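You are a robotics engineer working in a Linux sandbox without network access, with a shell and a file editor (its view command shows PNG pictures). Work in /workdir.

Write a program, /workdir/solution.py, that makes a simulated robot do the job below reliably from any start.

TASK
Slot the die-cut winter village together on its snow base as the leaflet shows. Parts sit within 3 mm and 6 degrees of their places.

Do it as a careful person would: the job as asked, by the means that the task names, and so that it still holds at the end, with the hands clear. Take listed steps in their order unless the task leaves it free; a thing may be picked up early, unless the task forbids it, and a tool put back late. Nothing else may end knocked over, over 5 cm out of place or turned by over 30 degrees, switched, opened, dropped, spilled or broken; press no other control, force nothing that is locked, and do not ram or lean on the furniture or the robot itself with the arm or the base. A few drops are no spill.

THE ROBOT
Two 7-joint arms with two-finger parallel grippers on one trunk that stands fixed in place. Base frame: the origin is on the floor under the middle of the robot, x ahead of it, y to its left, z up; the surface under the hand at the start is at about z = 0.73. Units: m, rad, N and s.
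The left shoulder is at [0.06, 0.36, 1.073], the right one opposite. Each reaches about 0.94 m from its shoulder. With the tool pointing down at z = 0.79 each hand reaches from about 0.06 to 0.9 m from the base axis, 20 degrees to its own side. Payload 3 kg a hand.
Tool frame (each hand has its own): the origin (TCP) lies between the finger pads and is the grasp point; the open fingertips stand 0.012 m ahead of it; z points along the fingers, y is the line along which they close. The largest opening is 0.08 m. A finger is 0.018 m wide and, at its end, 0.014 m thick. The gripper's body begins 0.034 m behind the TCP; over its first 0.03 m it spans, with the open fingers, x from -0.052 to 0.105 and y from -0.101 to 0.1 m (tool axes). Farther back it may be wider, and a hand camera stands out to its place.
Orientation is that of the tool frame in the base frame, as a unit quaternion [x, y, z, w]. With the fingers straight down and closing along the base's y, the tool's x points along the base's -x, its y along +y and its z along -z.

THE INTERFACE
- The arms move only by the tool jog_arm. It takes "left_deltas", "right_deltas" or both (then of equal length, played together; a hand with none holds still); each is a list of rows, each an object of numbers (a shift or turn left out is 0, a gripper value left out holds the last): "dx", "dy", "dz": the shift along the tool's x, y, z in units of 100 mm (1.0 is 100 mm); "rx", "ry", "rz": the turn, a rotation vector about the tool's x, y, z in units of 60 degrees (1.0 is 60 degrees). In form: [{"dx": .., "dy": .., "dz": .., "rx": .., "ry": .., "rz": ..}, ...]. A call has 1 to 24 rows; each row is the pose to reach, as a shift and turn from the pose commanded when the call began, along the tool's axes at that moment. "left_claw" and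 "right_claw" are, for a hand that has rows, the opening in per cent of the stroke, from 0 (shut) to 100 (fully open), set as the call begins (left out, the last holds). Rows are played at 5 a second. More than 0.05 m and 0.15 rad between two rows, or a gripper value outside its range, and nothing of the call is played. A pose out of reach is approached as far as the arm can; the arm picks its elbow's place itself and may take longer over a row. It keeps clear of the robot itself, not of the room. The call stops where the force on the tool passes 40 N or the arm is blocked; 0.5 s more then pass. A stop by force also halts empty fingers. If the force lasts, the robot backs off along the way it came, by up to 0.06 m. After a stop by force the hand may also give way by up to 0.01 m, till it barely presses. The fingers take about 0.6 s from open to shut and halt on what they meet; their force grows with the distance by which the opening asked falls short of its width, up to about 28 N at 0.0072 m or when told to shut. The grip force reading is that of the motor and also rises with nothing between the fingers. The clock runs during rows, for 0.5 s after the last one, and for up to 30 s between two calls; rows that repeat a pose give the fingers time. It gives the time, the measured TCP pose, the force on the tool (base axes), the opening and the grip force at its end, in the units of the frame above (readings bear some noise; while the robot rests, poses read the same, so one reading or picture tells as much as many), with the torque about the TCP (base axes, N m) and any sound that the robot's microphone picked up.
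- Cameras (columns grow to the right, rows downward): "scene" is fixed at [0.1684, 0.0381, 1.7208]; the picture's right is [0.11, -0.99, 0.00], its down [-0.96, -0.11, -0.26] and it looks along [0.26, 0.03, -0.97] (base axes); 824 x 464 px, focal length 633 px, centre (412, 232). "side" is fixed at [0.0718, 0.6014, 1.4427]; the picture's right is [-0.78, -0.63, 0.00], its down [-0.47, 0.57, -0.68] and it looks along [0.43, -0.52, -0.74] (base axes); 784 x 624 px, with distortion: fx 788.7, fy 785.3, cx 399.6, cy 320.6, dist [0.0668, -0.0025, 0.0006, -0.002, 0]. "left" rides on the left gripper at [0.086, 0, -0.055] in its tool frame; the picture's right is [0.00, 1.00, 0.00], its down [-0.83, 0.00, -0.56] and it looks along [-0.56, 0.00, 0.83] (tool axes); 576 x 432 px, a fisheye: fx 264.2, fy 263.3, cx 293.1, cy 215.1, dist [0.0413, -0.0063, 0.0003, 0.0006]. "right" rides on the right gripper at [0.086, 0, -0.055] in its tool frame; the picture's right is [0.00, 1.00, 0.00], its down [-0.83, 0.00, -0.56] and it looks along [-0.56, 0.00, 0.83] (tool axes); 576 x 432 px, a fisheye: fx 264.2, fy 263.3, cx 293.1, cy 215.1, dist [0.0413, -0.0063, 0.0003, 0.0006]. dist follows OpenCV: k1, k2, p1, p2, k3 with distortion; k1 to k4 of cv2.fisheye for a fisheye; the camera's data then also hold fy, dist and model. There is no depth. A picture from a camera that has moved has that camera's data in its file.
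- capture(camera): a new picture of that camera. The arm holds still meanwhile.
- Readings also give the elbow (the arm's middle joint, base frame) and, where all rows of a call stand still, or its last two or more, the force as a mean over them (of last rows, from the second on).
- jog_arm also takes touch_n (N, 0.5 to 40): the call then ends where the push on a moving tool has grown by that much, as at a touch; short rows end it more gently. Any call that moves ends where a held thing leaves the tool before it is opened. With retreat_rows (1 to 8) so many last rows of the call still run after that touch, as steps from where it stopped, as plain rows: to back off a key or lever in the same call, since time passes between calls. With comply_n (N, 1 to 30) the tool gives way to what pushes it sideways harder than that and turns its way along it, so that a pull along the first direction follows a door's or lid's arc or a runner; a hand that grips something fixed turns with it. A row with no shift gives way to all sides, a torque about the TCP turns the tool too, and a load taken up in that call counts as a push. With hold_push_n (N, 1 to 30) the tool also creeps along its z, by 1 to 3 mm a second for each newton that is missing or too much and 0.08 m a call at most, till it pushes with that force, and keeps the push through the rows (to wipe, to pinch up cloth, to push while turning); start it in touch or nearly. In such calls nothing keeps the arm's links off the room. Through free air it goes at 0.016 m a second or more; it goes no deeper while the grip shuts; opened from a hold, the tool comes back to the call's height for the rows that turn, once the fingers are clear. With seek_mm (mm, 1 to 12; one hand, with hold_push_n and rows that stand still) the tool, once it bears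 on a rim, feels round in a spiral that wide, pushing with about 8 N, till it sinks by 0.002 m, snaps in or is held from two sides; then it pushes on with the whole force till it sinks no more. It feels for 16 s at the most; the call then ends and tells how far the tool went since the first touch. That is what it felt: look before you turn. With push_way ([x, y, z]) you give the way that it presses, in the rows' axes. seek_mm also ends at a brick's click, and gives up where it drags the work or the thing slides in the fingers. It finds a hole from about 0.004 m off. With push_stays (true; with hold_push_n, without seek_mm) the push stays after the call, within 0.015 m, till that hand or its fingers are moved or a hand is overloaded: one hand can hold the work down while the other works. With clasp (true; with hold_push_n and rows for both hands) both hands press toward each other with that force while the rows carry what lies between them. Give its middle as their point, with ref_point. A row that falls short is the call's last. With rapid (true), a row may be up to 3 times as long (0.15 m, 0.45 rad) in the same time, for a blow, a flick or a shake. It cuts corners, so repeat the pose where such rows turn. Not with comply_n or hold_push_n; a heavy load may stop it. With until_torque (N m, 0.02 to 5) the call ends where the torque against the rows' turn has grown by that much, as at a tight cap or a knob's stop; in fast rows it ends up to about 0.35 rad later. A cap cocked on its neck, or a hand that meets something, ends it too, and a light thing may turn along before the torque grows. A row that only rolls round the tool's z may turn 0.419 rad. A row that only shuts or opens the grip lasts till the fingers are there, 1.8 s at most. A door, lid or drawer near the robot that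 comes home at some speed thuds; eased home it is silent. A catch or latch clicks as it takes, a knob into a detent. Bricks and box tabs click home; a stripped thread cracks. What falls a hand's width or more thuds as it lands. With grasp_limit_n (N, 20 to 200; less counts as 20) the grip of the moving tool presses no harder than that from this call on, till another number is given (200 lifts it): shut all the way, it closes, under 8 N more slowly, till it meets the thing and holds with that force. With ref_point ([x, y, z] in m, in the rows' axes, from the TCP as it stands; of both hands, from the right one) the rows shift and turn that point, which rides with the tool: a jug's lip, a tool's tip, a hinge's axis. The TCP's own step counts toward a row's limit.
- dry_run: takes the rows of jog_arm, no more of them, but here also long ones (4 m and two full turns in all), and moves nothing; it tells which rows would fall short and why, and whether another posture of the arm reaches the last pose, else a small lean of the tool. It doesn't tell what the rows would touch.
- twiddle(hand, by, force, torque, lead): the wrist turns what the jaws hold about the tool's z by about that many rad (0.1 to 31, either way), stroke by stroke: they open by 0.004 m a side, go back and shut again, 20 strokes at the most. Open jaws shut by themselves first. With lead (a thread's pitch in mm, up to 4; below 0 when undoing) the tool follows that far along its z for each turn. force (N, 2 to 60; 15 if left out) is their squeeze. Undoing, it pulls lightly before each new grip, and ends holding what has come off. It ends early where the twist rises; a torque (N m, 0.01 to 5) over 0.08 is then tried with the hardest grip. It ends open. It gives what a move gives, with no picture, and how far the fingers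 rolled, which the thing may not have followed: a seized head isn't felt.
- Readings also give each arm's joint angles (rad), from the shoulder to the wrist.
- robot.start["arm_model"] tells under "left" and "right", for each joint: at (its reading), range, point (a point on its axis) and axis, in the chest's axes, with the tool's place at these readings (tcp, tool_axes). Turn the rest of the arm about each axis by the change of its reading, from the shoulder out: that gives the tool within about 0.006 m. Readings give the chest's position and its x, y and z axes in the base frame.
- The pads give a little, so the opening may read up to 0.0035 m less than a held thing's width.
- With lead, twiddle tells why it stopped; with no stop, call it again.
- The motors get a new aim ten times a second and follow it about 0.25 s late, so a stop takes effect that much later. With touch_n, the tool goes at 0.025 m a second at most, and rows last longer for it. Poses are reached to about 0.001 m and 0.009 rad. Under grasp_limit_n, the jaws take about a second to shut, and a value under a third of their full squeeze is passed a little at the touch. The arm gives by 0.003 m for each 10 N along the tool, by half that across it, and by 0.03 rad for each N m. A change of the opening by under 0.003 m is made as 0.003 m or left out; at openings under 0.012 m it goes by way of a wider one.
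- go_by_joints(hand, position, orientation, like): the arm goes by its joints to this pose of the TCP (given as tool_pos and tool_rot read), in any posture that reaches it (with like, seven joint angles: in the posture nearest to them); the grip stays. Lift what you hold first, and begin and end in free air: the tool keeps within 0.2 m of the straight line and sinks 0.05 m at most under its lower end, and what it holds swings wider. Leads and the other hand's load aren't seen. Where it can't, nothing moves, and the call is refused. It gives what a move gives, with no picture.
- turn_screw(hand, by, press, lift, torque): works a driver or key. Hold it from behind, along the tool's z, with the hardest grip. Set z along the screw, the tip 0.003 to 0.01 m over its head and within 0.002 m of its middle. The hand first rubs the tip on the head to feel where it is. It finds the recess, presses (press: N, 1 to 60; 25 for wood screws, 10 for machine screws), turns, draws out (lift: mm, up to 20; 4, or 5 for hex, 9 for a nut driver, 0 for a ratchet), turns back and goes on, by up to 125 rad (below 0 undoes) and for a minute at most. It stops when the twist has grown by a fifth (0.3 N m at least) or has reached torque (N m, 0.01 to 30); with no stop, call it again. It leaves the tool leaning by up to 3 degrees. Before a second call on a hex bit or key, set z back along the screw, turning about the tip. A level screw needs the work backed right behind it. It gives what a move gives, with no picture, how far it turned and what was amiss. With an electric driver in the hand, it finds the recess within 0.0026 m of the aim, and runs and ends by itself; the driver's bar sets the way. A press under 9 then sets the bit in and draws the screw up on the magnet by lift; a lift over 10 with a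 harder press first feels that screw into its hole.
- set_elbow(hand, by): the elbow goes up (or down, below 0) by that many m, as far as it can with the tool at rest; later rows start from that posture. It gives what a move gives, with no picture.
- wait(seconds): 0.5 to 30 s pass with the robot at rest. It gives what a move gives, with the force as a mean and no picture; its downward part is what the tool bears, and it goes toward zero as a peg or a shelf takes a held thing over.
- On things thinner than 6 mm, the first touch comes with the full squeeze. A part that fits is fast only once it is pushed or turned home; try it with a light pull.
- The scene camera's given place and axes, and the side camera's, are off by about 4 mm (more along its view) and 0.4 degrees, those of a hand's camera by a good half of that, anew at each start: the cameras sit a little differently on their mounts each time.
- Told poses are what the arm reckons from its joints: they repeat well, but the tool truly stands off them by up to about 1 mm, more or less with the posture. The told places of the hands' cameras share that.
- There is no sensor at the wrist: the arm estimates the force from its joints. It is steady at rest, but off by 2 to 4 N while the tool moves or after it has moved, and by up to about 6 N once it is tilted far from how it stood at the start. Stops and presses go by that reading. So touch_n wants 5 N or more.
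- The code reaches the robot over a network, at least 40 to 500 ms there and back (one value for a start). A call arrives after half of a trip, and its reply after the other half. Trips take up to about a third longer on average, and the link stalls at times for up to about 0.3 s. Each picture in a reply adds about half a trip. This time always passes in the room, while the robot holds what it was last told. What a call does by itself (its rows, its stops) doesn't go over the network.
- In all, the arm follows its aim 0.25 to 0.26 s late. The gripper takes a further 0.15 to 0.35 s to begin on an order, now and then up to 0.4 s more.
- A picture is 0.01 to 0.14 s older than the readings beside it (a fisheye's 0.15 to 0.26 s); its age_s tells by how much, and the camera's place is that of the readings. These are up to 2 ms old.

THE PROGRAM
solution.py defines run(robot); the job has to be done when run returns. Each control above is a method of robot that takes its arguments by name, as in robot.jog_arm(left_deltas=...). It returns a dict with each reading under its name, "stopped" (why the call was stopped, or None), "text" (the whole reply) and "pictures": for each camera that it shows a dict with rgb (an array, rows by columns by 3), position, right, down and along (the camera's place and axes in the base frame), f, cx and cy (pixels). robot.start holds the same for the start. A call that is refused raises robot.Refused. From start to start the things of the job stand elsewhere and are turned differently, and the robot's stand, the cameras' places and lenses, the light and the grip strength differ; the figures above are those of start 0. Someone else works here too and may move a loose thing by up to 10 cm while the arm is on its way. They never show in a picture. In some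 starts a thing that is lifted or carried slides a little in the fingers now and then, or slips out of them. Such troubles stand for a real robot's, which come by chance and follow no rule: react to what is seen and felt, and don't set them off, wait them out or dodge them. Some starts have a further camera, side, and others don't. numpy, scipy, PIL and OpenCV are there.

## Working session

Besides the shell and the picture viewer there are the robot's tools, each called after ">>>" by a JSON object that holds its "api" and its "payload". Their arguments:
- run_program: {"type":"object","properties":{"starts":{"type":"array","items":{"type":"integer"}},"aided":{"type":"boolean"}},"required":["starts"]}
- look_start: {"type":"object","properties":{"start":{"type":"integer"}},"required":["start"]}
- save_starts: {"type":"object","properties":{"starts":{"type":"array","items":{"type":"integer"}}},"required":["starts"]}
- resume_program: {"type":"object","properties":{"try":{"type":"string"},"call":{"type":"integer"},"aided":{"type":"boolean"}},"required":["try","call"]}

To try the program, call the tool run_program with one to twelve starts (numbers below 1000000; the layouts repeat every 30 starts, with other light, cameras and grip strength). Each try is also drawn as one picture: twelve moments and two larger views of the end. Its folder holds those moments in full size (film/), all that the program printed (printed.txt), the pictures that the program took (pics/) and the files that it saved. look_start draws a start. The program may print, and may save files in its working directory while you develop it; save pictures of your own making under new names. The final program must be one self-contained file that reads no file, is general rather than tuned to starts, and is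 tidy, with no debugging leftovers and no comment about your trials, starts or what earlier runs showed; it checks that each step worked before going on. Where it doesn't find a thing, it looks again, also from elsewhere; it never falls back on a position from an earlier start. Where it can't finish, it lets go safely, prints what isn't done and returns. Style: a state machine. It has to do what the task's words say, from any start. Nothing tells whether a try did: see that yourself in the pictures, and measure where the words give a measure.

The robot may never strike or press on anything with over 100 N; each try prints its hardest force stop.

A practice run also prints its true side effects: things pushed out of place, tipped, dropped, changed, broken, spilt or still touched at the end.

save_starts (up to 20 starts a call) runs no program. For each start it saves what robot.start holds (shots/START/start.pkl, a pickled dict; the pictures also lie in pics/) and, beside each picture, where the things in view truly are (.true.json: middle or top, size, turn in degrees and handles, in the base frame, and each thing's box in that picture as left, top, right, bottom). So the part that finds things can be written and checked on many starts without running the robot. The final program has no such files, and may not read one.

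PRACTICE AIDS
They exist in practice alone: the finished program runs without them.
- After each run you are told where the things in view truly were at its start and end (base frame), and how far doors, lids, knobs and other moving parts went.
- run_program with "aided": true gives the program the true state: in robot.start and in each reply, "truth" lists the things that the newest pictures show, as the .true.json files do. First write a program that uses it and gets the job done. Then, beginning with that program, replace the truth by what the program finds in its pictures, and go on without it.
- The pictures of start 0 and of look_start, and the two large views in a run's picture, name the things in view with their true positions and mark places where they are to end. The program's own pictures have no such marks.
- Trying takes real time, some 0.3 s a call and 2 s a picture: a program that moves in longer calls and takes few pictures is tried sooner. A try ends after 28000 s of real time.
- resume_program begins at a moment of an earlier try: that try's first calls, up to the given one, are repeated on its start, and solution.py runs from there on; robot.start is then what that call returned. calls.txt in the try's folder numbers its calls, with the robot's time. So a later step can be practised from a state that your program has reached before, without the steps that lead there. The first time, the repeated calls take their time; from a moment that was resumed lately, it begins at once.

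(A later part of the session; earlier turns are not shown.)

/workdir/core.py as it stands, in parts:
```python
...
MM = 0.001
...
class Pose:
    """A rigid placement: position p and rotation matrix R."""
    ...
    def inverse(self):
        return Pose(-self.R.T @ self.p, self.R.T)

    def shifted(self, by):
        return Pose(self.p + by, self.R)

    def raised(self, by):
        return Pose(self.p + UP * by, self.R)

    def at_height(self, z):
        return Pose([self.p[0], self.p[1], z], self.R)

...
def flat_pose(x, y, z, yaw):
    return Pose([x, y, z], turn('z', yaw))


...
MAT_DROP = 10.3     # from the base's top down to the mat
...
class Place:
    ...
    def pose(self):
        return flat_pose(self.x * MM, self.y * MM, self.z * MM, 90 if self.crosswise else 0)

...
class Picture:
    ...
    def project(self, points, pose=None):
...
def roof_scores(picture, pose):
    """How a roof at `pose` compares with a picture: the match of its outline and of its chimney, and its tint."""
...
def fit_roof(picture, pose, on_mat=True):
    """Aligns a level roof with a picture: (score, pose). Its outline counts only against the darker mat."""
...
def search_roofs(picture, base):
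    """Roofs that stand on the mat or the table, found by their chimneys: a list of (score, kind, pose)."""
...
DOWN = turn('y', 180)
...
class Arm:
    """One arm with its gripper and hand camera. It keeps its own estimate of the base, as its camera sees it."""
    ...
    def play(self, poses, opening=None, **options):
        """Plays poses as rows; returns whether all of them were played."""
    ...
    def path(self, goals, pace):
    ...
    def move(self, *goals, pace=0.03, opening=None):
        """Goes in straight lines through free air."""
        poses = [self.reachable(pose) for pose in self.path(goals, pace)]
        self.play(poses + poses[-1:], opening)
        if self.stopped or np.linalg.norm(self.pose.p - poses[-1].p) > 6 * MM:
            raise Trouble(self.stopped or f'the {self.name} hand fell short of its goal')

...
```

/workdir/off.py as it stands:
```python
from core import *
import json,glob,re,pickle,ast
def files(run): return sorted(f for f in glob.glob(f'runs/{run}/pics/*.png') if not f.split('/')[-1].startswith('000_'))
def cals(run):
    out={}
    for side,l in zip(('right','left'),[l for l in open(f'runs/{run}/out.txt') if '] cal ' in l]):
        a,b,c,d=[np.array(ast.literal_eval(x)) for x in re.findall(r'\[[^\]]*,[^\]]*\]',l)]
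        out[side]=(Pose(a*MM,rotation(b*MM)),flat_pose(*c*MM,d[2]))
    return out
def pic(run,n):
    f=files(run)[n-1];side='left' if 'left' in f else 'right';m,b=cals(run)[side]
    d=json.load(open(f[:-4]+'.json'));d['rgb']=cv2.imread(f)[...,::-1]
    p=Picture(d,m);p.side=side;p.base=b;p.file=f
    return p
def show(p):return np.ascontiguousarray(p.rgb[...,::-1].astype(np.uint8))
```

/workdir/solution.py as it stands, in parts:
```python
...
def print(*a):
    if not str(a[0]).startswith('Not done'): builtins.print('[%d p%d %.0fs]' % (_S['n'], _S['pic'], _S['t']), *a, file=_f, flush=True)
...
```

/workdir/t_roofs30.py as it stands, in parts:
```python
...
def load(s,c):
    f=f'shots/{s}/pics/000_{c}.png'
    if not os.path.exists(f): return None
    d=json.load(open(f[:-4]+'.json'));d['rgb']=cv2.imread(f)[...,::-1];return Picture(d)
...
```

>>> {"api": "run_program", "payload": {"starts": [5,4], "aided": true}}

```text
start 5: the program ran to its end; ended at 712 s after 409 calls; force stops 0; side effects: none; picture: runs/013_start5/film.png
truly, at the start (base frame, m): night sky backdrop middle [0.56, 0.367, 0.798], turned -90.0 degrees; red cottage side middle [0.35, 0.41, 0.768], turned -90.0 degrees; red cottage gable middle [0.42, 0.324, 0.78], turned -90.0 degrees; red cottage side middle [0.35, -0.222, 0.768], turned -90.0 degrees; red cottage gable middle [0.56, -0.2, 0.78], turned -90.0 degrees; blue cottage side middle [0.35, 0.324, 0.768], turned -90.0 degrees; blue cottage gable middle [0.49, 0.41, 0.78], turned -90.0 degrees; blue cottage side middle [0.35, -0.092, 0.768], turned -90.0 degrees; blue cottage gable middle [0.42, -0.114, 0.78], turned -90.0 degrees; green forked fir half middle [0.42, 0.41, 0.78], turned -90.0 degrees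; teal starred fir half middle [0.49, 0.324, 0.786], turned -90.0 degrees; green forked fir half middle [0.49, -0.114, 0.78], turned -90.0 degrees; teal starred fir half middle [0.56, -0.114, 0.786], turned -90.0 degrees; green forked fir half middle [0.42, -0.2, 0.78], turned -90.0 degrees; teal starred fir half middle [0.49, -0.2, 0.786], turned -90.0 degrees; board snowman middle [0.35, -0.157, 0.776], turned -90.0 degrees
truly, at the end (base frame, m): night sky backdrop middle [0.541, 0.104, 0.8], turned -90.0 degrees; red cottage side middle [0.489, 0.175, 0.77], turned 0.0 degrees; red cottage gable middle [0.511, 0.153, 0.782], turned -90.0 degrees; red cottage side middle [0.489, 0.13, 0.77], turned 180.0 degrees; red cottage gable middle [0.466, 0.153, 0.782], turned -90.0 degrees; blue cottage side middle [0.489, 0.079, 0.77], turned 0.0 degrees; blue cottage gable middle [0.466, 0.056, 0.782], turned -90.0 degrees; blue cottage side middle [0.489, 0.034, 0.77], turned -180.0 degrees; blue cottage gable middle [0.511, 0.056, 0.782], turned -90.0 degrees; green forked fir half middle [0.42, 0.41, 0.78], turned -90.0 degrees; teal starred fir half middle [0.49, 0.324, 0.786], turned -90.0 degrees; green forked fir half middle [0.49, -0.114, 0.78], turned -90.0 degrees; teal starred fir half middle [0.56, -0.114, 0.786], turned -90.0 degrees; green forked fir half middle [0.42, -0.2, 0.78], turned -90.0 degrees; teal starred fir half middle [0.49, -0.2, 0.786], turned -90.0 degrees; board snowman middle [0.447, -0.002, 0.778], turned -90.0 degrees

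start 4: the program ran to its end; ended at 1283 s after 740 calls; force stops 0; side effects: none; picture: runs/013_start4/film.png
truly, at the start (base frame, m): night sky backdrop middle [0.56, 0.267, 0.798], turned -90.0 degrees; red cottage side middle [0.35, 0.31, 0.768], turned -90.0 degrees; red cottage gable middle [0.42, 0.224, 0.78], turned -90.0 degrees; red cottage side middle [0.35, -0.322, 0.768], turned -90.0 degrees; red cottage gable middle [0.56, -0.3, 0.78], turned -90.0 degrees; blue cottage side middle [0.35, 0.224, 0.768], turned -90.0 degrees; blue cottage gable middle [0.49, 0.31, 0.78], turned -90.0 degrees; blue cottage side middle [0.35, -0.192, 0.768], turned -90.0 degrees; blue cottage gable middle [0.42, -0.214, 0.78], turned -90.0 degrees; green forked fir half middle [0.42, 0.31, 0.78], turned -90.0 degrees; teal starred fir half middle [0.49, 0.224, 0.786], turned -90.0 degrees; green forked fir half middle [0.49, -0.214, 0.78], turned -90.0 degrees; teal starred fir half middle [0.56, -0.214, 0.786], turned -90.0 degrees; green forked fir half middle [0.42, -0.3, 0.78], turned -90.0 degrees; teal starred fir half middle [0.49, -0.3, 0.786], turned -90.0 degrees; board snowman middle [0.35, -0.257, 0.776], turned -90.0 degrees
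truly, at the end (base frame, m): night sky backdrop middle [0.541, 0.005, 0.8], turned -90.0 degrees; red cottage side middle [0.489, 0.075, 0.77], turned 0.0 degrees; red cottage gable middle [0.512, 0.053, 0.782], turned -90.0 degrees; red cottage side middle [0.489, 0.03, 0.77], turned 180.0 degrees; red cottage gable middle [0.466, 0.053, 0.782], turned -90.0 degrees; blue cottage side middle [0.489, -0.02, 0.77], turned 0.0 degrees; blue cottage gable middle [0.467, -0.043, 0.782], turned -90.0 degrees; blue cottage side middle [0.489, -0.066, 0.77], turned -180.0 degrees; blue cottage gable middle [0.511, -0.043, 0.782], turned -90.0 degrees; green forked fir half middle [0.511, 0.117, 0.782], turned -90.0 degrees; teal starred fir half middle [0.512, 0.117, 0.797], turned 0.0 degrees; green forked fir half middle [0.511, -0.107, 0.782], turned -90.0 degrees; teal starred fir half middle [0.578, -0.106, 0.761], turned 0.0 degrees; green forked fir half middle [0.451, 0.113, 0.782], turned -90.0 degrees; teal starred fir half middle [0.511, -0.107, 0.797], turned 180.0 degrees; board snowman middle [0.447, -0.101, 0.778], turned -91.0 degrees
```

```bash
cd /workdir; grep -v -E "settle|feel False|carry|: in$" runs/013_start5/out.txt | cut -c1-170 | sed -E 's/ F \[.*//' | tail -n 48
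```

```text
[94 p20 173s]   inspect snowman at (-38, -106) (0.93, 1.0) [-0.0, 0.9, -0.3] [1.4, -0.3, 0.0] mid [-0.1, 0.3, -0.3]
[99 p21 182s] locate red side at (4, 70.5) left GRASP (0.93, 1.0) moved [-0.5, 0.1] yaw -0.2
[105 p21 193s]   grasp w 2.3 hold [0.0, 9.4, 29.8]
[109 p22 201s]   track True [-0.07, -0.19] 0.08 (395, 426)
[120 p23 217s]   inspect red side at (4, 70.5) (0.93, 1.0) [-0.0, -1.1, 0.1] [-0.6, 0.9, 0.0] mid [0.2, -1.0, 0.1]
[125 p24 227s] locate red side at (4, 25.5) right GRASP (0.93, 1.0) moved [0.7, 0.5] yaw -179.8
[131 p24 238s]   grasp w 2.3 hold [0.0, 8.7, 29.9]
[135 p25 246s]   track True [-0.51, 0.8] 0.19 (425, 437)
[146 p26 262s]   inspect red side at (4, 25.5) (0.89, 1.0) [0.0, -0.4, 1.0] [-0.9, -1.0, -0.0] mid [-0.2, -0.2, 1.0]
[150 p27 269s] locate blue side at (4, -70.5) right GRASP (0.94, 1.0) moved [0.5, -0.1] yaw -179.9
[153 p27 276s]   grasp w 2.3 hold [0.0, 9.0, 30.0]
[157 p28 284s]   track True [-0.16, -0.1] 0.05 (261, 280)
[165 p29 297s]   inspect blue side at (4, -70.5) (0.94, 1.0) [0.0, -0.5, 0.9] [-0.2, -1.3, 0.0] mid [-0.3, -0.4, 0.9]
[170 p30 306s] locate blue side at (4, -25.5) left GRASP (0.93, 1.0) moved [-0.0, 0.4] yaw -0.3
[176 p30 317s]   grasp w 2.3 hold [0.0, 8.6, 30.2]
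[180 p31 325s]   track True [0.06, 0.14] -0.01 (312, 321)
[187 p31 335s]   feel True rest [0.0, -0.4, 7.7]
[198 p32 351s]   inspect blue side at (4, -25.5) (0.96, 1.0) [-0.0, 0.6, -0.3] [-0.4, 0.9, 0.0] mid [0.3, 0.7, -0.3]
[202 p33 357s] locate red gable at (26.5, 48) left GRASP (0.94, 1.0) moved [-0.1, -0.0] yaw -0.3
[205 p33 364s]   grasp w 2.1 hold [0.0, 0.1, 58.9]
[209 p34 370s]   track True [-0.43, 0.83] -0.12 (181, 181)
[220 p35 388s]   inspect red gable at (26.5, 48) (0.87, 0.85) [0.0, 0.5, 1.6] [-0.4, -1.0, -0.0] mid [-0.5, 0.7, 1.6]
[225 p36 396s] locate blue gable at (26.5, -48) right GRASP (0.94, 1.0) moved [0.4, 0.2] yaw -179.8
[231 p36 406s]   grasp w 2.1 hold [0.0, -0.5, 59.4]
[235 p37 412s]   track True [-0.15, 0.03] -0.13 (163, 168)
[246 p38 430s]   inspect blue gable at (26.5, -48) (0.86, 0.85) [-0.0, 1.0, 2.1] [-1.1, 1.8, 0.0] mid [0.9, 1.5, 2.0]
[250 p39 435s] locate red gable at (-18.5, 48) right GRASP (0.94, 1.0) moved [0.4, 0.2] yaw 180.0
[256 p39 445s]   grasp w 2.1 hold [0.0, -0.4, 58.5]
[260 p40 452s]   track True [-0.23, 0.46] 0.04 (221, 222)
[264 p40 461s]   feel True rest [0.2, 0.2, 7.8]
[275 p41 477s]   inspect red gable at (-18.5, 48) (0.93, 1.0) [-0.0, 1.5, 0.9] [-0.6, 1.0, 0.0] mid [0.4, 1.8, 0.9]
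[280 p42 485s] locate blue gable at (-18.5, -48) left GRASP (0.95, 1.0) moved [0.1, -0.4] yaw 0.4
[286 p42 494s]   grasp w 2.1 hold [0.0, 0.5, 57.9]
[290 p43 503s]   track True [0.01, -1.08] 0.13 (177, 194)
[301 p44 521s]   inspect blue gable at (-18.5, -48) (0.95, 1.0) [0.0, 0.1, 0.9] [-0.5, -1.1, -0.0] mid [-0.5, 0.4, 0.9]
[306 p45 531s] locate roof at (4, 48) right GRASP 0.79 moved [3.6, 1.1] yaw 104.3
[309 p45 538s]   grasp w 2.3 hold [0.0, 0.0, 42.2]
[313 p46 544s]   track True [0.21, -0.58] 0.13 (177, 184)
[320 p47 557s]   inspect roof at (4, 48) 0.91 [0.0, -0.1, 0.0] [0.0, 0.0, 0.6] mid [0.0, -0.1, -0.0]
[324 p48 563s] locate roof at (4, -48) right SURVEY -0.07 moved [0.0, 0.0] yaw 174.8
[341 p52 591s] survey 9 min 0.64 [] [([-186.0, -86.0], 0.83)]
[346 p53 602s] locate roof at (4, -48) right SURVEY -0.07 moved [0.0, 0.0] yaw -5.4
[363 p57 631s] survey 9 min 0.65 [] [([-187.0, -86.0], 0.83)]
[368 p58 642s] locate roof at (4, -48) right SURVEY -0.06 moved [0.0, 0.0] yaw 174.6
[385 p62 668s] survey 9 min 0.65 [] [([-187.0, -86.0], 0.83)]
[390 p63 679s] locate roof at (4, -48) right SURVEY -0.07 moved [0.0, 0.0] yaw 175.2
[407 p67 705s] survey 9 min 0.65 [] [([-186.0, -85.0], 0.83)]
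[409 p67 712s] cpu 51
```

```bash
cd /workdir; grep -v -E "settle|feel False|carry|: in$|grasp" runs/013_start4/out.txt | cut -c1-190 | tail -n 62
```

```text
[137 p25 243s]   track True [-0.93, 0.51] 0.21 (426, 436)
[145 p26 256s]   inspect red side at (4, 25.5) (0.89, 1.0) [0.1, -0.6, 0.7] [-0.1, -0.9, -0.0] mid [-0.2, -0.6, 0.7]
[149 p27 262s] locate blue side at (4, -70.5) right GRASP (0.94, 1.0) moved [0.1, -0.4] yaw -180.0
[159 p28 280s]   track True [0.34, 0.12] 0.0 (253, 271)
[170 p29 296s]   inspect blue side at (4, -70.5) (0.96, 1.0) [0.0, 0.4, 0.4] [0.1, -1.1, -0.0] mid [-0.3, 0.4, 0.4]
[175 p30 305s] locate blue side at (4, -25.5) left GRASP (0.9, 1.0) moved [-0.1, -0.2] yaw -0.2
[182 p31 320s]   track True [-0.69, 0.33] 0.09 (304, 321)
[193 p32 336s]   inspect blue side at (4, -25.5) (0.94, 1.0) [-0.0, 0.0, 0.8] [-0.4, 1.2, 0.0] mid [0.3, 0.2, 0.8]
[197 p33 343s] locate red gable at (26.5, 48) left GRASP (0.91, 1.0) moved [0.5, -0.5] yaw -0.7
[207 p34 359s]   track True [0.46, -0.9] -0.04 (180, 182)
[217 p35 375s]   inspect red gable at (26.5, 48) (0.83, 0.85) [0.0, 0.9, 1.7] [-0.6, -1.5, -0.0] mid [-0.7, 1.2, 1.7]
[222 p36 383s] locate blue gable at (26.5, -48) right GRASP (0.94, 1.0) moved [-0.7, -0.5] yaw -179.9
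[231 p37 398s]   track True [0.06, -0.54] -0.29 (162, 168)
[240 p38 413s]   inspect blue gable at (26.5, -48) (0.88, 0.85) [-0.0, 0.4, 1.0] [-0.9, 1.4, 0.0] mid [0.7, 0.9, 0.9]
[244 p39 420s] locate red gable at (-18.5, 48) right GRASP (0.94, 1.0) moved [1.1, 0.6] yaw -179.9
[252 p40 435s]   track True [-0.33, 0.14] 0.01 (214, 214)
[260 p41 449s]   inspect red gable at (-18.5, 48) (0.92, 1.0) [-0.0, -0.3, 0.6] [-0.6, 1.0, 0.0] mid [0.4, -0.0, 0.6]
[265 p42 458s] locate blue gable at (-18.5, -48) left GRASP (0.93, 1.0) moved [-0.1, 0.1] yaw 0.3
[275 p43 475s]   track True [-0.2, 0.72] -0.17 (170, 191)
[283 p44 489s]   inspect blue gable at (-18.5, -48) (0.94, 1.0) [0.0, 0.5, 1.3] [-0.5, -1.3, -0.0] mid [-0.6, 0.8, 1.3]
[288 p45 501s] locate roof at (4, 48) right GRASP 0.69 moved [-0.2, -1.1] yaw 73.8
[297 p46 517s]   track True [0.41, 0.44] 0.08 (174, 182)
[307 p47 533s]   inspect roof at (4, 48) 0.81 [0.6, -0.6, 0.0] [0.0, 0.0, -0.0] mid [0.6, -0.6, -0.0]
[312 p48 545s] locate roof at (4, -48) left GRASP 0.77 moved [3.6, 2.4] yaw 65.7
[319 p49 559s]   track True [0.2, 0.41] 0.01 (145, 145)
[329 p50 575s]   inspect roof at (4, -48) 0.91 [-0.6, -0.6, 0.0] [0.0, 0.0, 0.4] mid [-0.6, -0.6, -0.0]
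[333 p51 582s] locate forked fir half at (26, 112) left GRASP (0.82, 1.0) moved [-0.9, -0.8] yaw -0.1
[340 p52 596s]   track True [0.2, -0.73] 0.1 (103, 103)
[351 p53 611s]   inspect forked fir half at (26, 112) (0.84, 1.0) [0.0, 0.6, -0.1] [0.1, 0.7, 0.0] mid [0.3, 0.5, -0.1]
[356 p54 619s] locate forked fir half at (26, -112) right GRASP (0.88, 1.0) moved [0.7, -0.1] yaw -179.9
[366 p55 636s]   track True [0.47, -0.04] -0.09 (71, 71)
[377 p56 651s]   inspect forked fir half at (26, -112) (0.87, 1.0) [-0.0, -0.7, -2.0] [0.3, -0.7, -0.0] mid [-0.4, -0.9, -2.0]
[381 p57 656s] locate forked fir half at (-34, 108) right GRASP (0.86, 1.0) moved [0.2, -0.7] yaw -179.8
[390 p58 673s]   track True [-0.93, 0.0] 0.01 (59, 59)
[401 p59 689s]   inspect forked fir half at (-34, 108) (0.89, 1.0) [-0.0, 0.5, -0.4] [-0.2, -0.4, -0.0] mid [-0.2, 0.6, -0.4]
[406 p60 698s] locate starred fir half at (26, 112) left GRASP (0.89, 1.0) moved [-0.4, 0.3] yaw 0.7
[416 p61 715s]   track True [-0.44, 0.56] -0.09 (119, 125)
[426 p62 734s]   inspect starred fir half at (26, 112) (0.93, 0.65) [-0.0, -1.1, 0.9] [-0.3, 0.2, -0.0] mid [0.1, -0.9, 0.9]
[431 p63 743s] locate starred fir half at (26, -112) right GRASP (0.93, 1.0) moved [0.5, -0.0] yaw -180.0
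[441 p64 761s]   track True [0.47, -0.09] 0.09 (119, 124)
[447 p64 772s]   feel True rest [1.0, 0.5, 11.2] F [0.7, -0.3, -0.9] w 2.5
[453 p64 784s]   feel True rest [-0.6, -0.2, 10.8] F [-0.3, -0.9, -0.9] w 2.5
[459 p64 794s]   feel True rest [0.2, 0.1, 18.1] F [-0.4, 0.2, -0.8] w 2.5
[466 p64 806s]   feel True rest [-0.3, -0.4, 11.5] F [0.7, -0.4, -1.6] w 2.5
[473 p64 819s]   feel True rest [-0.4, 0.9, 11.5] F [-0.5, -0.3, -1.3] w 2.5
[476 p64 825s]   feel True rest [0.7, 0.0, 17.9] F [0.2, -0.8, 0.3] w 2.5
[482 p64 835s]   feel True rest [-0.8, -0.4, 18.0] F [1.2, -0.4, 0.6] w 2.5
[488 p64 845s]   feel True rest [0.4, 0.3, 18.1] F [0.0, -0.1, 0.4] w 2.5
[494 p64 854s]   feel True rest [-0.3, -0.2, 17.9] F [1.2, 0.4, -0.5] w 2.5
[495 p64 855s] INSERT: the starred fir half does not go in
[547 p76 943s] survey 10 min 0.65 ['starred fir half'] []
[552 p77 954s] locate starred fir half at (26, -112) right GRASP (0.93, 1.0) moved [0.0, 0.2] yaw 179.8
[562 p78 971s]   track True [0.62, -0.04] -0.09 (119, 122)
[564 p78 978s]   feel True rest [1.2, 0.2, 6.8] F [-0.1, 0.0, -0.9] w 3.1
[567 p78 984s]   feel True rest [0.1, -0.1, 17.3] F [-0.4, 0.3, -1.2] w 3.1
[574 p78 997s]   feel True rest [-0.9, 0.3, 11.6] F [0.7, 0.0, -1.5] w 3.1
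[585 p79 1017s]   inspect starred fir half at (26, -112) (0.91, 0.64) [0.0, -0.4, 1.6] [-0.4, -0.1, -0.0] mid [-0.1, -0.2, 1.6]
[636 p91 1104s] survey 9 min 0.65 ['starred fir half'] []
[687 p103 1190s] survey 9 min 0.65 ['starred fir half'] []
[738 p115 1277s] survey 8 min 0.65 ['starred fir half'] []
[738 p115 1277s] survey 0 min 1 [] []
[740 p115 1282s] cpu 106
```

```bash
cd /workdir; python - <<'E'
from off import *
ims=[show(pic('013_start5',48)),show(pic('013_start4',64)),show(pic('013_start4',61)),show(pic('013_start4',65))]
z=lambda im:cv2.resize(im[100:330,140:447],(576,432),interpolation=cv2.INTER_CUBIC)
cv2.imwrite('v/a.png',np.vstack([np.hstack([ims[0],z(ims[1])]),np.hstack([z(ims[2]),ims[3]])]))
E
sed -n '/^\[441 /,/^\[460 /p' runs/013_start4/out.txt | cut -c1-150
```

```text
[441 p64 761s]   track True [0.47, -0.09] 0.09 (119, 124)
[445 p64 765s]   settle [-0.2, 0.2] -> [0.3, 0.7] aim [-0.3, 0.5]
[446 p64 770s]   feel False rest [0.3, -0.0, 0.2] F [0.5, 0.3, -1.4] w 2.5
[447 p64 772s]   feel True rest [1.0, 0.5, 11.2] F [0.7, -0.3, -0.9] w 2.5
[451 p64 777s]   settle [-0.8, -0.2] -> [0.2, -0.2] aim [0.6, 0.4]
[452 p64 782s]   feel False rest [-0.8, -0.6, 0.2] F [0.8, -0.7, -1.3] w 2.5
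[453 p64 784s]   feel True rest [-0.6, -0.2, 10.8] F [-0.3, -0.9, -0.9] w 2.5
[458 p64 789s]   settle [-0.6, -0.4] -> [-0.7, -0.2] aim [0.1, 0.3]
[459 p64 794s]   feel True rest [0.2, 0.1, 18.1] F [-0.4, 0.2, -0.8] w 2.5
[464 p64 799s]   settle [-1.1, -0.3] -> [0.3, -0.2] aim [0.6, 0.7]
[465 p64 804s]   feel False rest [-0.6, -0.5, 0.1] F [-0.6, -0.8, -0.8] w 2.5
[466 p64 806s]   feel True rest [-0.3, -0.4, 11.5] F [0.7, -0.4, -1.6] w 2.5
[471 p64 812s]   settle [-0.5, 0.2] -> [-0.5, 0.3] aim [0.4, 0.1]
[472 p64 817s]   feel False rest [-0.4, 0.5, 0.4] F [0.3, 0.1, -1.7] w 2.5
[473 p64 819s]   feel True rest [-0.4, 0.9, 11.5] F [-0.5, -0.3, -1.3] w 2.5
[475 p64 821s]   settle [0.2, -0.1] -> [0.2, -0.1] aim [-0.0, 0.0]
[476 p64 825s]   feel True rest [0.7, 0.0, 17.9] F [0.2, -0.8, 0.3] w 2.5
[481 p64 831s]   settle [-1.0, -0.5] -> [-0.0, 0.5] aim [0.9, 0.6]
[482 p64 835s]   feel True rest [-0.8, -0.4, 18.0] F [1.2, -0.4, 0.6] w 2.5
[487 p64 840s]   settle [-0.2, -0.2] -> [0.8, 0.7] aim [0.7, 0.8]
[488 p64 845s]   feel True rest [0.4, 0.3, 18.1] F [0.0, -0.1, 0.4] w 2.5
[493 p64 850s]   settle [-0.3, -0.0] -> [-0.3, -0.0] aim [1.0, 0.1]
[494 p64 854s]   feel True rest [-0.3, -0.2, 17.9] F [1.2, 0.4, -0.5] w 2.5
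[495 p64 855s] INSERT: the starred fir half does not go in
[547 p76 943s] survey 10 min 0.65 ['starred fir half'] []
[552 p77 954s] locate starred fir half at (26, -112) right GRASP (0.93, 1.0) moved [0.0, 0.2] yaw 179.8
[556 p77 959s]   settle [1.1, -0.2] -> [0.5, 0.9] aim [0.0, 0.7]
[557 p77 962s]   feel False rest [0.7, 0.1, 0.2] F [-0.4, -0.5, -0.3] w 19.5
[558 p77 964s]   grasp w 3.1 hold [0.0, -0.8, 71.9] F [-1.0, -0.5, -0.4] q[0.21, 0.21, -0.06, 2.61, 0.04, 0.32, -1.45] elb[0.2, -0.34, 1.36]
[560 p77 970s]   carry [0.512, -0.108, 0.942] q[0.35, 0.09, 0.16, 2.32, -0.02, 0.74, 0.53] elb[0.16, -0.31, 1.38]
[562 p78 971s]   track True [0.62, -0.04] -0.09 (119, 122)
[563 p78 973s]   settle [-0.1, 0.2] -> [-0.1, 0.2] aim [-0.0, 0.0]
[564 p78 978s]   feel True rest [1.2, 0.2, 6.8] F [-0.1, 0.0, -0.9] w 3.1
[566 p78 980s]   settle [-0.2, -0.2] -> [-0.2, -0.2] aim [-0.0, 0.0]
[567 p78 984s]   feel True rest [0.1, -0.1, 17.3] F [-0.4, 0.3, -1.2] w 3.1
[572 p78 990s]   settle [-1.0, -0.4] -> [-0.4, -0.1] aim [0.1, -0.1]
[573 p78 994s]   feel False rest [-1.0, 0.3, 0.8] F [-1.5, 0.3, 0.3] w 3.1
[574 p78 997s]   feel True rest [-0.9, 0.3, 11.6] F [0.7, 0.0, -1.5] w 3.1
[579 p78 1002s]   settle [-0.0, -0.8] -> [0.1, -0.9] aim [-0.4, 0.1]
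[580 p78 1007s]   feel False rest [0.3, -0.7, -0.8] F [-0.5, 0.2, -2.7] w 3.1
[581 p78 1011s]   feel False rest [-0.0, -0.4, 2.0] F [-0.9, -1.4, 3.8] w 3.1
[585 p79 1017s]   inspect starred fir half at (26, -112) (0.91, 0.64) [0.0, -0.4, 1.6] [-0.4, -0.1, -0.0] mid [-0.1, -0.2, 1.6]
[585 p79 1017s] starred fir half at (26, -112): in
[636 p91 1104s] survey 9 min 0.65 ['starred fir half'] []
[687 p103 1190s] survey 9 min 0.65 ['starred fir half'] []
[738 p115 1277s] survey 8 min 0.65 ['starred fir half'] []
[738 p115 1277s] survey 0 min 1 [] []
[740 p115 1282s] cpu 106
```

View /workdir/v/a.png

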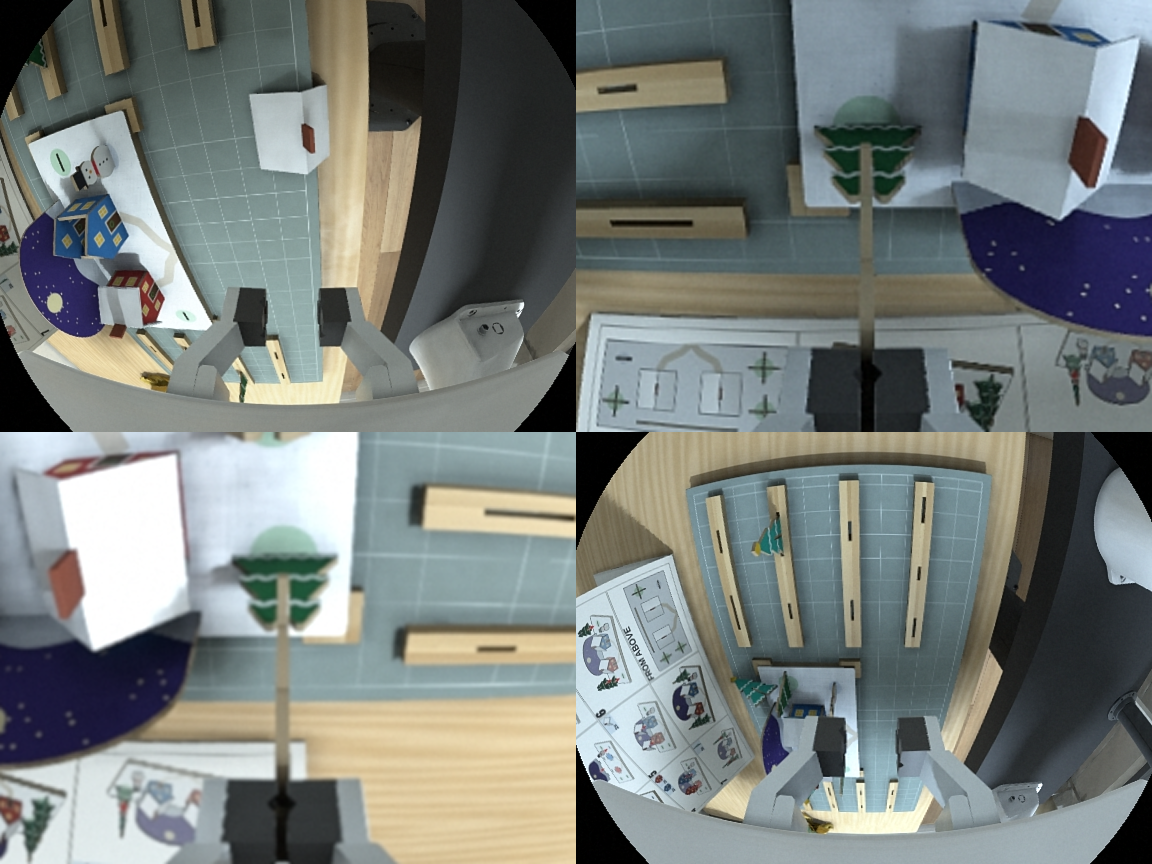

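```bash
cd /workdir; cat > x_star.py <<'E'

def run(robot):
    s0 = dict(robot.start); 
    import pickle
    first = pickle.load(open('/workdir/shots/4/start.pkl', 'rb'))
    robot.start.setdefault('arm_model', first['arm_model'])
    a = Arm(robot, 'right')
    last = {}
    old = Arm.read
    def read(self, reply):
        old(self, reply); last['o'] = reply
    Arm.read = read
    seat = Pose([0.5115, -0.1070, a.pose.p[2] - 0.0122], DOWN)
    seat = Pose(a.pose.p - [0.0003, 0, 0.0122], DOWN)
    a.play([a.aim]); 
    a.aim = a.pose
    def h(): return round((a.pose.p[2] - seat.p[2]) / MM, 1)
    for mode in ('push15', 'wiggle', 'push25'):
        for dx, dy in ((0, 0), (.8, 0), (-.8, 0), (0, 1), (0, -1), (.6, .8), (-.6, -.8)):
            g = seat.shifted(np.array([dx, dy, 0]) * MM)
            a.move(a.aim.at_height(seat.p[2] + .036), pace=.005); a.move(g.raised(.036))
            out = []; t = last['o']['t']
            for k in range(4):
                a.play(a.path([g.raised(-.0015 if mode == 'wiggle' else .002)], 2 * MM), touch_n={'push15': 15, 'push25': 25}.get(mode, 8))
                out.append((h(), bool(a.stopped)))
                if h() < 3 or mode != 'wiggle': break
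                z = a.pose.p[2] - .0025
                a.play([g.at_height(z).shifted(np.array([math.cos(u), math.sin(u), 0]) * r * MM) for r, u in zip(np.linspace(.6, 1.8, 16), np.arange(16) * math.pi / 4)] + [g.at_height(z)])
                out.append(('w', h(), last['o']['right_wrist_force'][2]))
            print(mode, dx, dy, out, round(a.width, 1), round(last['o']['t'] - t))
E
cat core.py x_star.py > solution.py
```

```text
(no output)
```

>>> {"api": "resume_program", "payload": {"try": "013_start4", "call": 446}}

```text
start 4: the program ran to its end; ended at 966 s after 76 calls; force stops 0; side effects: wv fir top is still touched; picture: runs/014_start4/film.png
truly, at the start (base frame, m): night sky backdrop middle [0.56, 0.267, 0.798], turned -90.0 degrees; red cottage side middle [0.35, 0.31, 0.768], turned -90.0 degrees; red cottage gable middle [0.42, 0.224, 0.78], turned -90.0 degrees; red cottage side middle [0.35, -0.322, 0.768], turned -90.0 degrees; red cottage gable middle [0.56, -0.3, 0.78], turned -90.0 degrees; blue cottage side middle [0.35, 0.224, 0.768], turned -90.0 degrees; blue cottage gable middle [0.49, 0.31, 0.78], turned -90.0 degrees; blue cottage side middle [0.35, -0.192, 0.768], turned -90.0 degrees; blue cottage gable middle [0.42, -0.214, 0.78], turned -90.0 degrees; green forked fir half middle [0.42, 0.31, 0.78], turned -90.0 degrees; teal starred fir half middle [0.49, 0.224, 0.786], turned -90.0 degrees; green forked fir half middle [0.49, -0.214, 0.78], turned -90.0 degrees; teal starred fir half middle [0.56, -0.214, 0.786], turned -90.0 degrees; green forked fir half middle [0.42, -0.3, 0.78], turned -90.0 degrees; teal starred fir half middle [0.49, -0.3, 0.786], turned -90.0 degrees; board snowman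 middle [0.35, -0.257, 0.776], turned -90.0 degrees
truly, at the end (base frame, m): night sky backdrop middle [0.541, 0.005, 0.8], turned -90.0 degrees; red cottage side middle [0.489, 0.076, 0.77], turned 0.0 degrees; red cottage gable middle [0.512, 0.053, 0.782], turned -90.0 degrees; red cottage side middle [0.489, 0.03, 0.77], turned 180.0 degrees; red cottage gable middle [0.466, 0.053, 0.782], turned -90.0 degrees; blue cottage side middle [0.489, -0.02, 0.77], turned 0.0 degrees; blue cottage gable middle [0.467, -0.043, 0.782], turned -90.0 degrees; blue cottage side middle [0.489, -0.066, 0.77], turned -180.0 degrees; blue cottage gable middle [0.511, -0.043, 0.782], turned -90.0 degrees; green forked fir half middle [0.511, 0.117, 0.782], turned -90.0 degrees; teal starred fir half middle [0.511, 0.117, 0.797], turned 0.0 degrees; green forked fir half middle [0.511, -0.107, 0.781], turned -90.0 degrees; teal starred fir half middle [0.511, -0.107, 0.806], turned 180.0 degrees; green forked fir half middle [0.451, 0.113, 0.782], turned -90.0 degrees; teal starred fir half middle [0.49, -0.3, 0.786], turned -90.0 degrees; board snowman middle [0.447, -0.101, 0.778], turned -90.0 degrees
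push15 0 0 [(np.float64(1.8), False)] 2.5 4
push15 0.8 0 [(np.float64(1.8), False)] 2.5 4
push15 -0.8 0 [(np.float64(9.1), True)] 2.5 4
push15 0 1 [(np.float64(9.3), True)] 2.5 4
push15 0 -1 [(np.float64(9.2), True)] 2.5 5
push15 0.6 0.8 [(np.float64(2.3), False)] 2.5 4
push15 -0.6 -0.8 [(np.float64(9.4), True)] 2.5 4
wiggle 0 0 [(np.float64(9.2), True), ('w', np.float64(7.1), -2.4), (np.float64(0.1), False)] 2.5 10
wiggle 0.8 0 [(np.float64(0.1), False)] 2.5 4
wiggle -0.8 0 [(np.float64(9.6), True), ('w', np.float64(7.1), -1.1), (np.float64(0.5), False)] 2.5 10
wiggle 0 1 [(np.float64(10.1), True), ('w', np.float64(6.8), -2.2), (np.float64(0.4), False)] 2.5 10
wiggle 0 -1 [(np.float64(9.9), True), ('w', np.float64(7.4), -0.6), (np.float64(0.4), False)] 2.5 10
wiggle 0.6 0.8 [(np.float64(9.8), True), ('w', np.float64(7.1), -2.2), (np.float64(0.3), False)] 2.5 10
wiggle -0.6 -0.8 [(np.float64(9.6), True), ('w', np.float64(7.3), -1.4), (np.float64(0.4), False)] 2.5 10
push25 0 0 [(np.float64(2.2), False)] 2.5 4
push25 0.8 0 [(np.float64(9.7), False)] 2.5 4
push25 -0.8 0 [(np.float64(2.2), False)] 2.5 4
push25 0 1 [(np.float64(2.6), False)] 2.5 4
push25 0 -1 [(np.float64(9.6), False)] 2.5 4
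push25 0.6 0.8 [(np.float64(2.2), False)] 2.5 4
push25 -0.6 -0.8 [(np.float64(9.4), False)] 2.5 4
```

```bash
cd /workdir; cat > t_r3.py <<'E'
from off import *
p=pic('013_start5',48);im=show(p)
pose=p.base@flat_pose(-.186,-.086,-MAT_DROP*MM,174.8)
def draw(im,pose,c):
    for a,b in [((-29,-29,1),(-29,29,1)),((29,-29,1),(29,29,1)),((0,-29,27.7),(0,29,27.7)),((0,-8,41.5),(0,8,41.5))]:
        u=p.project(pose(np.array([a,b])*MM));cv2.line(im,tuple(((u[0]-(200,50))*3).astype(int)),tuple(((u[1]-(200,50))*3).astype(int)),c,1)
im=cv2.resize(im[50:210,200:380],None,fx=3,fy=3)
draw(im,pose,(0,0,255));s,q=fit_roof(p,pose);draw(im,q,(0,255,0));print(s,(p.base.inverse()@q).p,roof_scores(p,pose))
for s,k,q in search_roofs(p,p.base):
    print(s,(p.base.inverse()@q).p,q.yaw,roof_scores(p,q))
    if s>.5:draw(im,q,(255,0,0))
cv2.imwrite('v/a.png',im)
E
python t_r3.py
```

```text
-0.07387534257522407 [-0.18137993 -0.09732123 -0.0103    ] (0.007229916751384735, 0.01869794741258362, 0.16468471091331793)
0.7067593780552182 [-0.03584292  0.04195738 -0.0103    ] 3.5735751177650132 (0.6471670866012573, 0.9350395363437225, 0.0843439334172717)
0.477396922693351 [-0.01299978  0.06946164 -0.0103    ] -0.6794614642076902 (0.5687204599380493, 0.8165765605034058, 0.2152515875273766)
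0.2616635230151355 [-0.03592805 -0.05867892 -0.0103    ] 148.26211709619778 (0.3809676170349121, 0.6170422508576174, 0.23734141093112926)
0.5372207856250204 [-0.19831784 -0.10607109 -0.0103    ] 11.52329991468656 (0.5271372199058533, 0.8147694594730627, 0.13373255406443768)
0.05662891326983083 [ 0.00763445 -0.0564157  -0.0103    ] 156.3772337922925 (0.27165165543556213, 0.8273444959793518, 0.4928691624376262)
0.7806238119441713 [-0.03575122  0.01307544 -0.0103    ] 13.887624596136614 (0.7513388991355896, 0.9521678284505846, 0.07112955184891578)
0.7602511149345154 [-0.0314395   0.00814292 -0.0103    ] 51.15009011548755 (0.7451736927032471, 0.9344767210420509, 0.07957409193813367)
0.8344967911040547 [ 0.06986387  0.11554049 -0.0103    ] 74.23527267706382 (0.812410295009613, 0.9734428365513005, 0.05842977467640212)
0.4565346354343959 [-0.03138338 -0.17820354 -0.0103    ] 176.48012497842683 (0.4134335517883301, 0.8679167942549647, 0.1841405375872515)
0.4841453894082355 [-0.14841896  0.12524407 -0.0103    ] 27.988917134763078 (0.43801647424697876, 0.8838573652991615, 0.1767915303648346)
0.5167429555424405 [ 0.07921614  0.29006314 -0.0103    ] -1.4280452674897108 (0.5564737319946289, 0.7617284065404846, 0.14235811372511617)
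```

View /workdir/v/a.png

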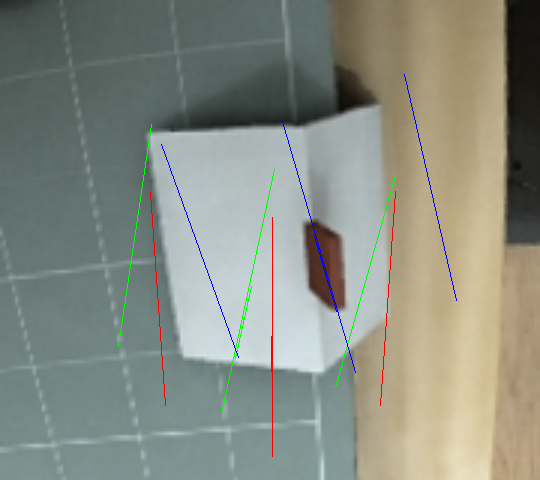

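```bash
cd /workdir
python - <<'E'
import re,ast,numpy as np
rows=[]
for r in ('013_start4','013_start5'):
    L=open(f'runs/{r}/out.txt').read().split('\n')
    for a,b in zip(L,L[1:]):
        if 'settle' in a and 'feel False' in b:
            v=[np.array(ast.literal_eval(x)) for x in re.findall(r'\[[^\]\[]*,[^\]]*\]',a)];w=ast.literal_eval(re.findall(r'rest (\[[^\]]*\])',b)[0])
            rows.append([*v[0],*v[1],*v[2],*w[:2]])
R=np.array(rows);print(len(R))
for n,x in (('before',R[:,:2]),('after',R[:,2:4]),('rest vs aim',R[:,6:8]),('true after feel',R[:,4:6]+R[:,6:8])): print(n,x.mean(0).round(2),x.std(0).round(2),np.abs(x).max(0).round(1))
E
```

```text
65
before [-0.02 -0.02] [0.39 0.36] [1.1 0.9]
after [-0.02  0.06] [0.32 0.35] [0.9 1.1]
rest vs aim [0.08 0.01] [0.39 0.32] [1.  0.8]
true after feel [-0.    0.12] [0.37 0.36] [0.9 1.2]
```

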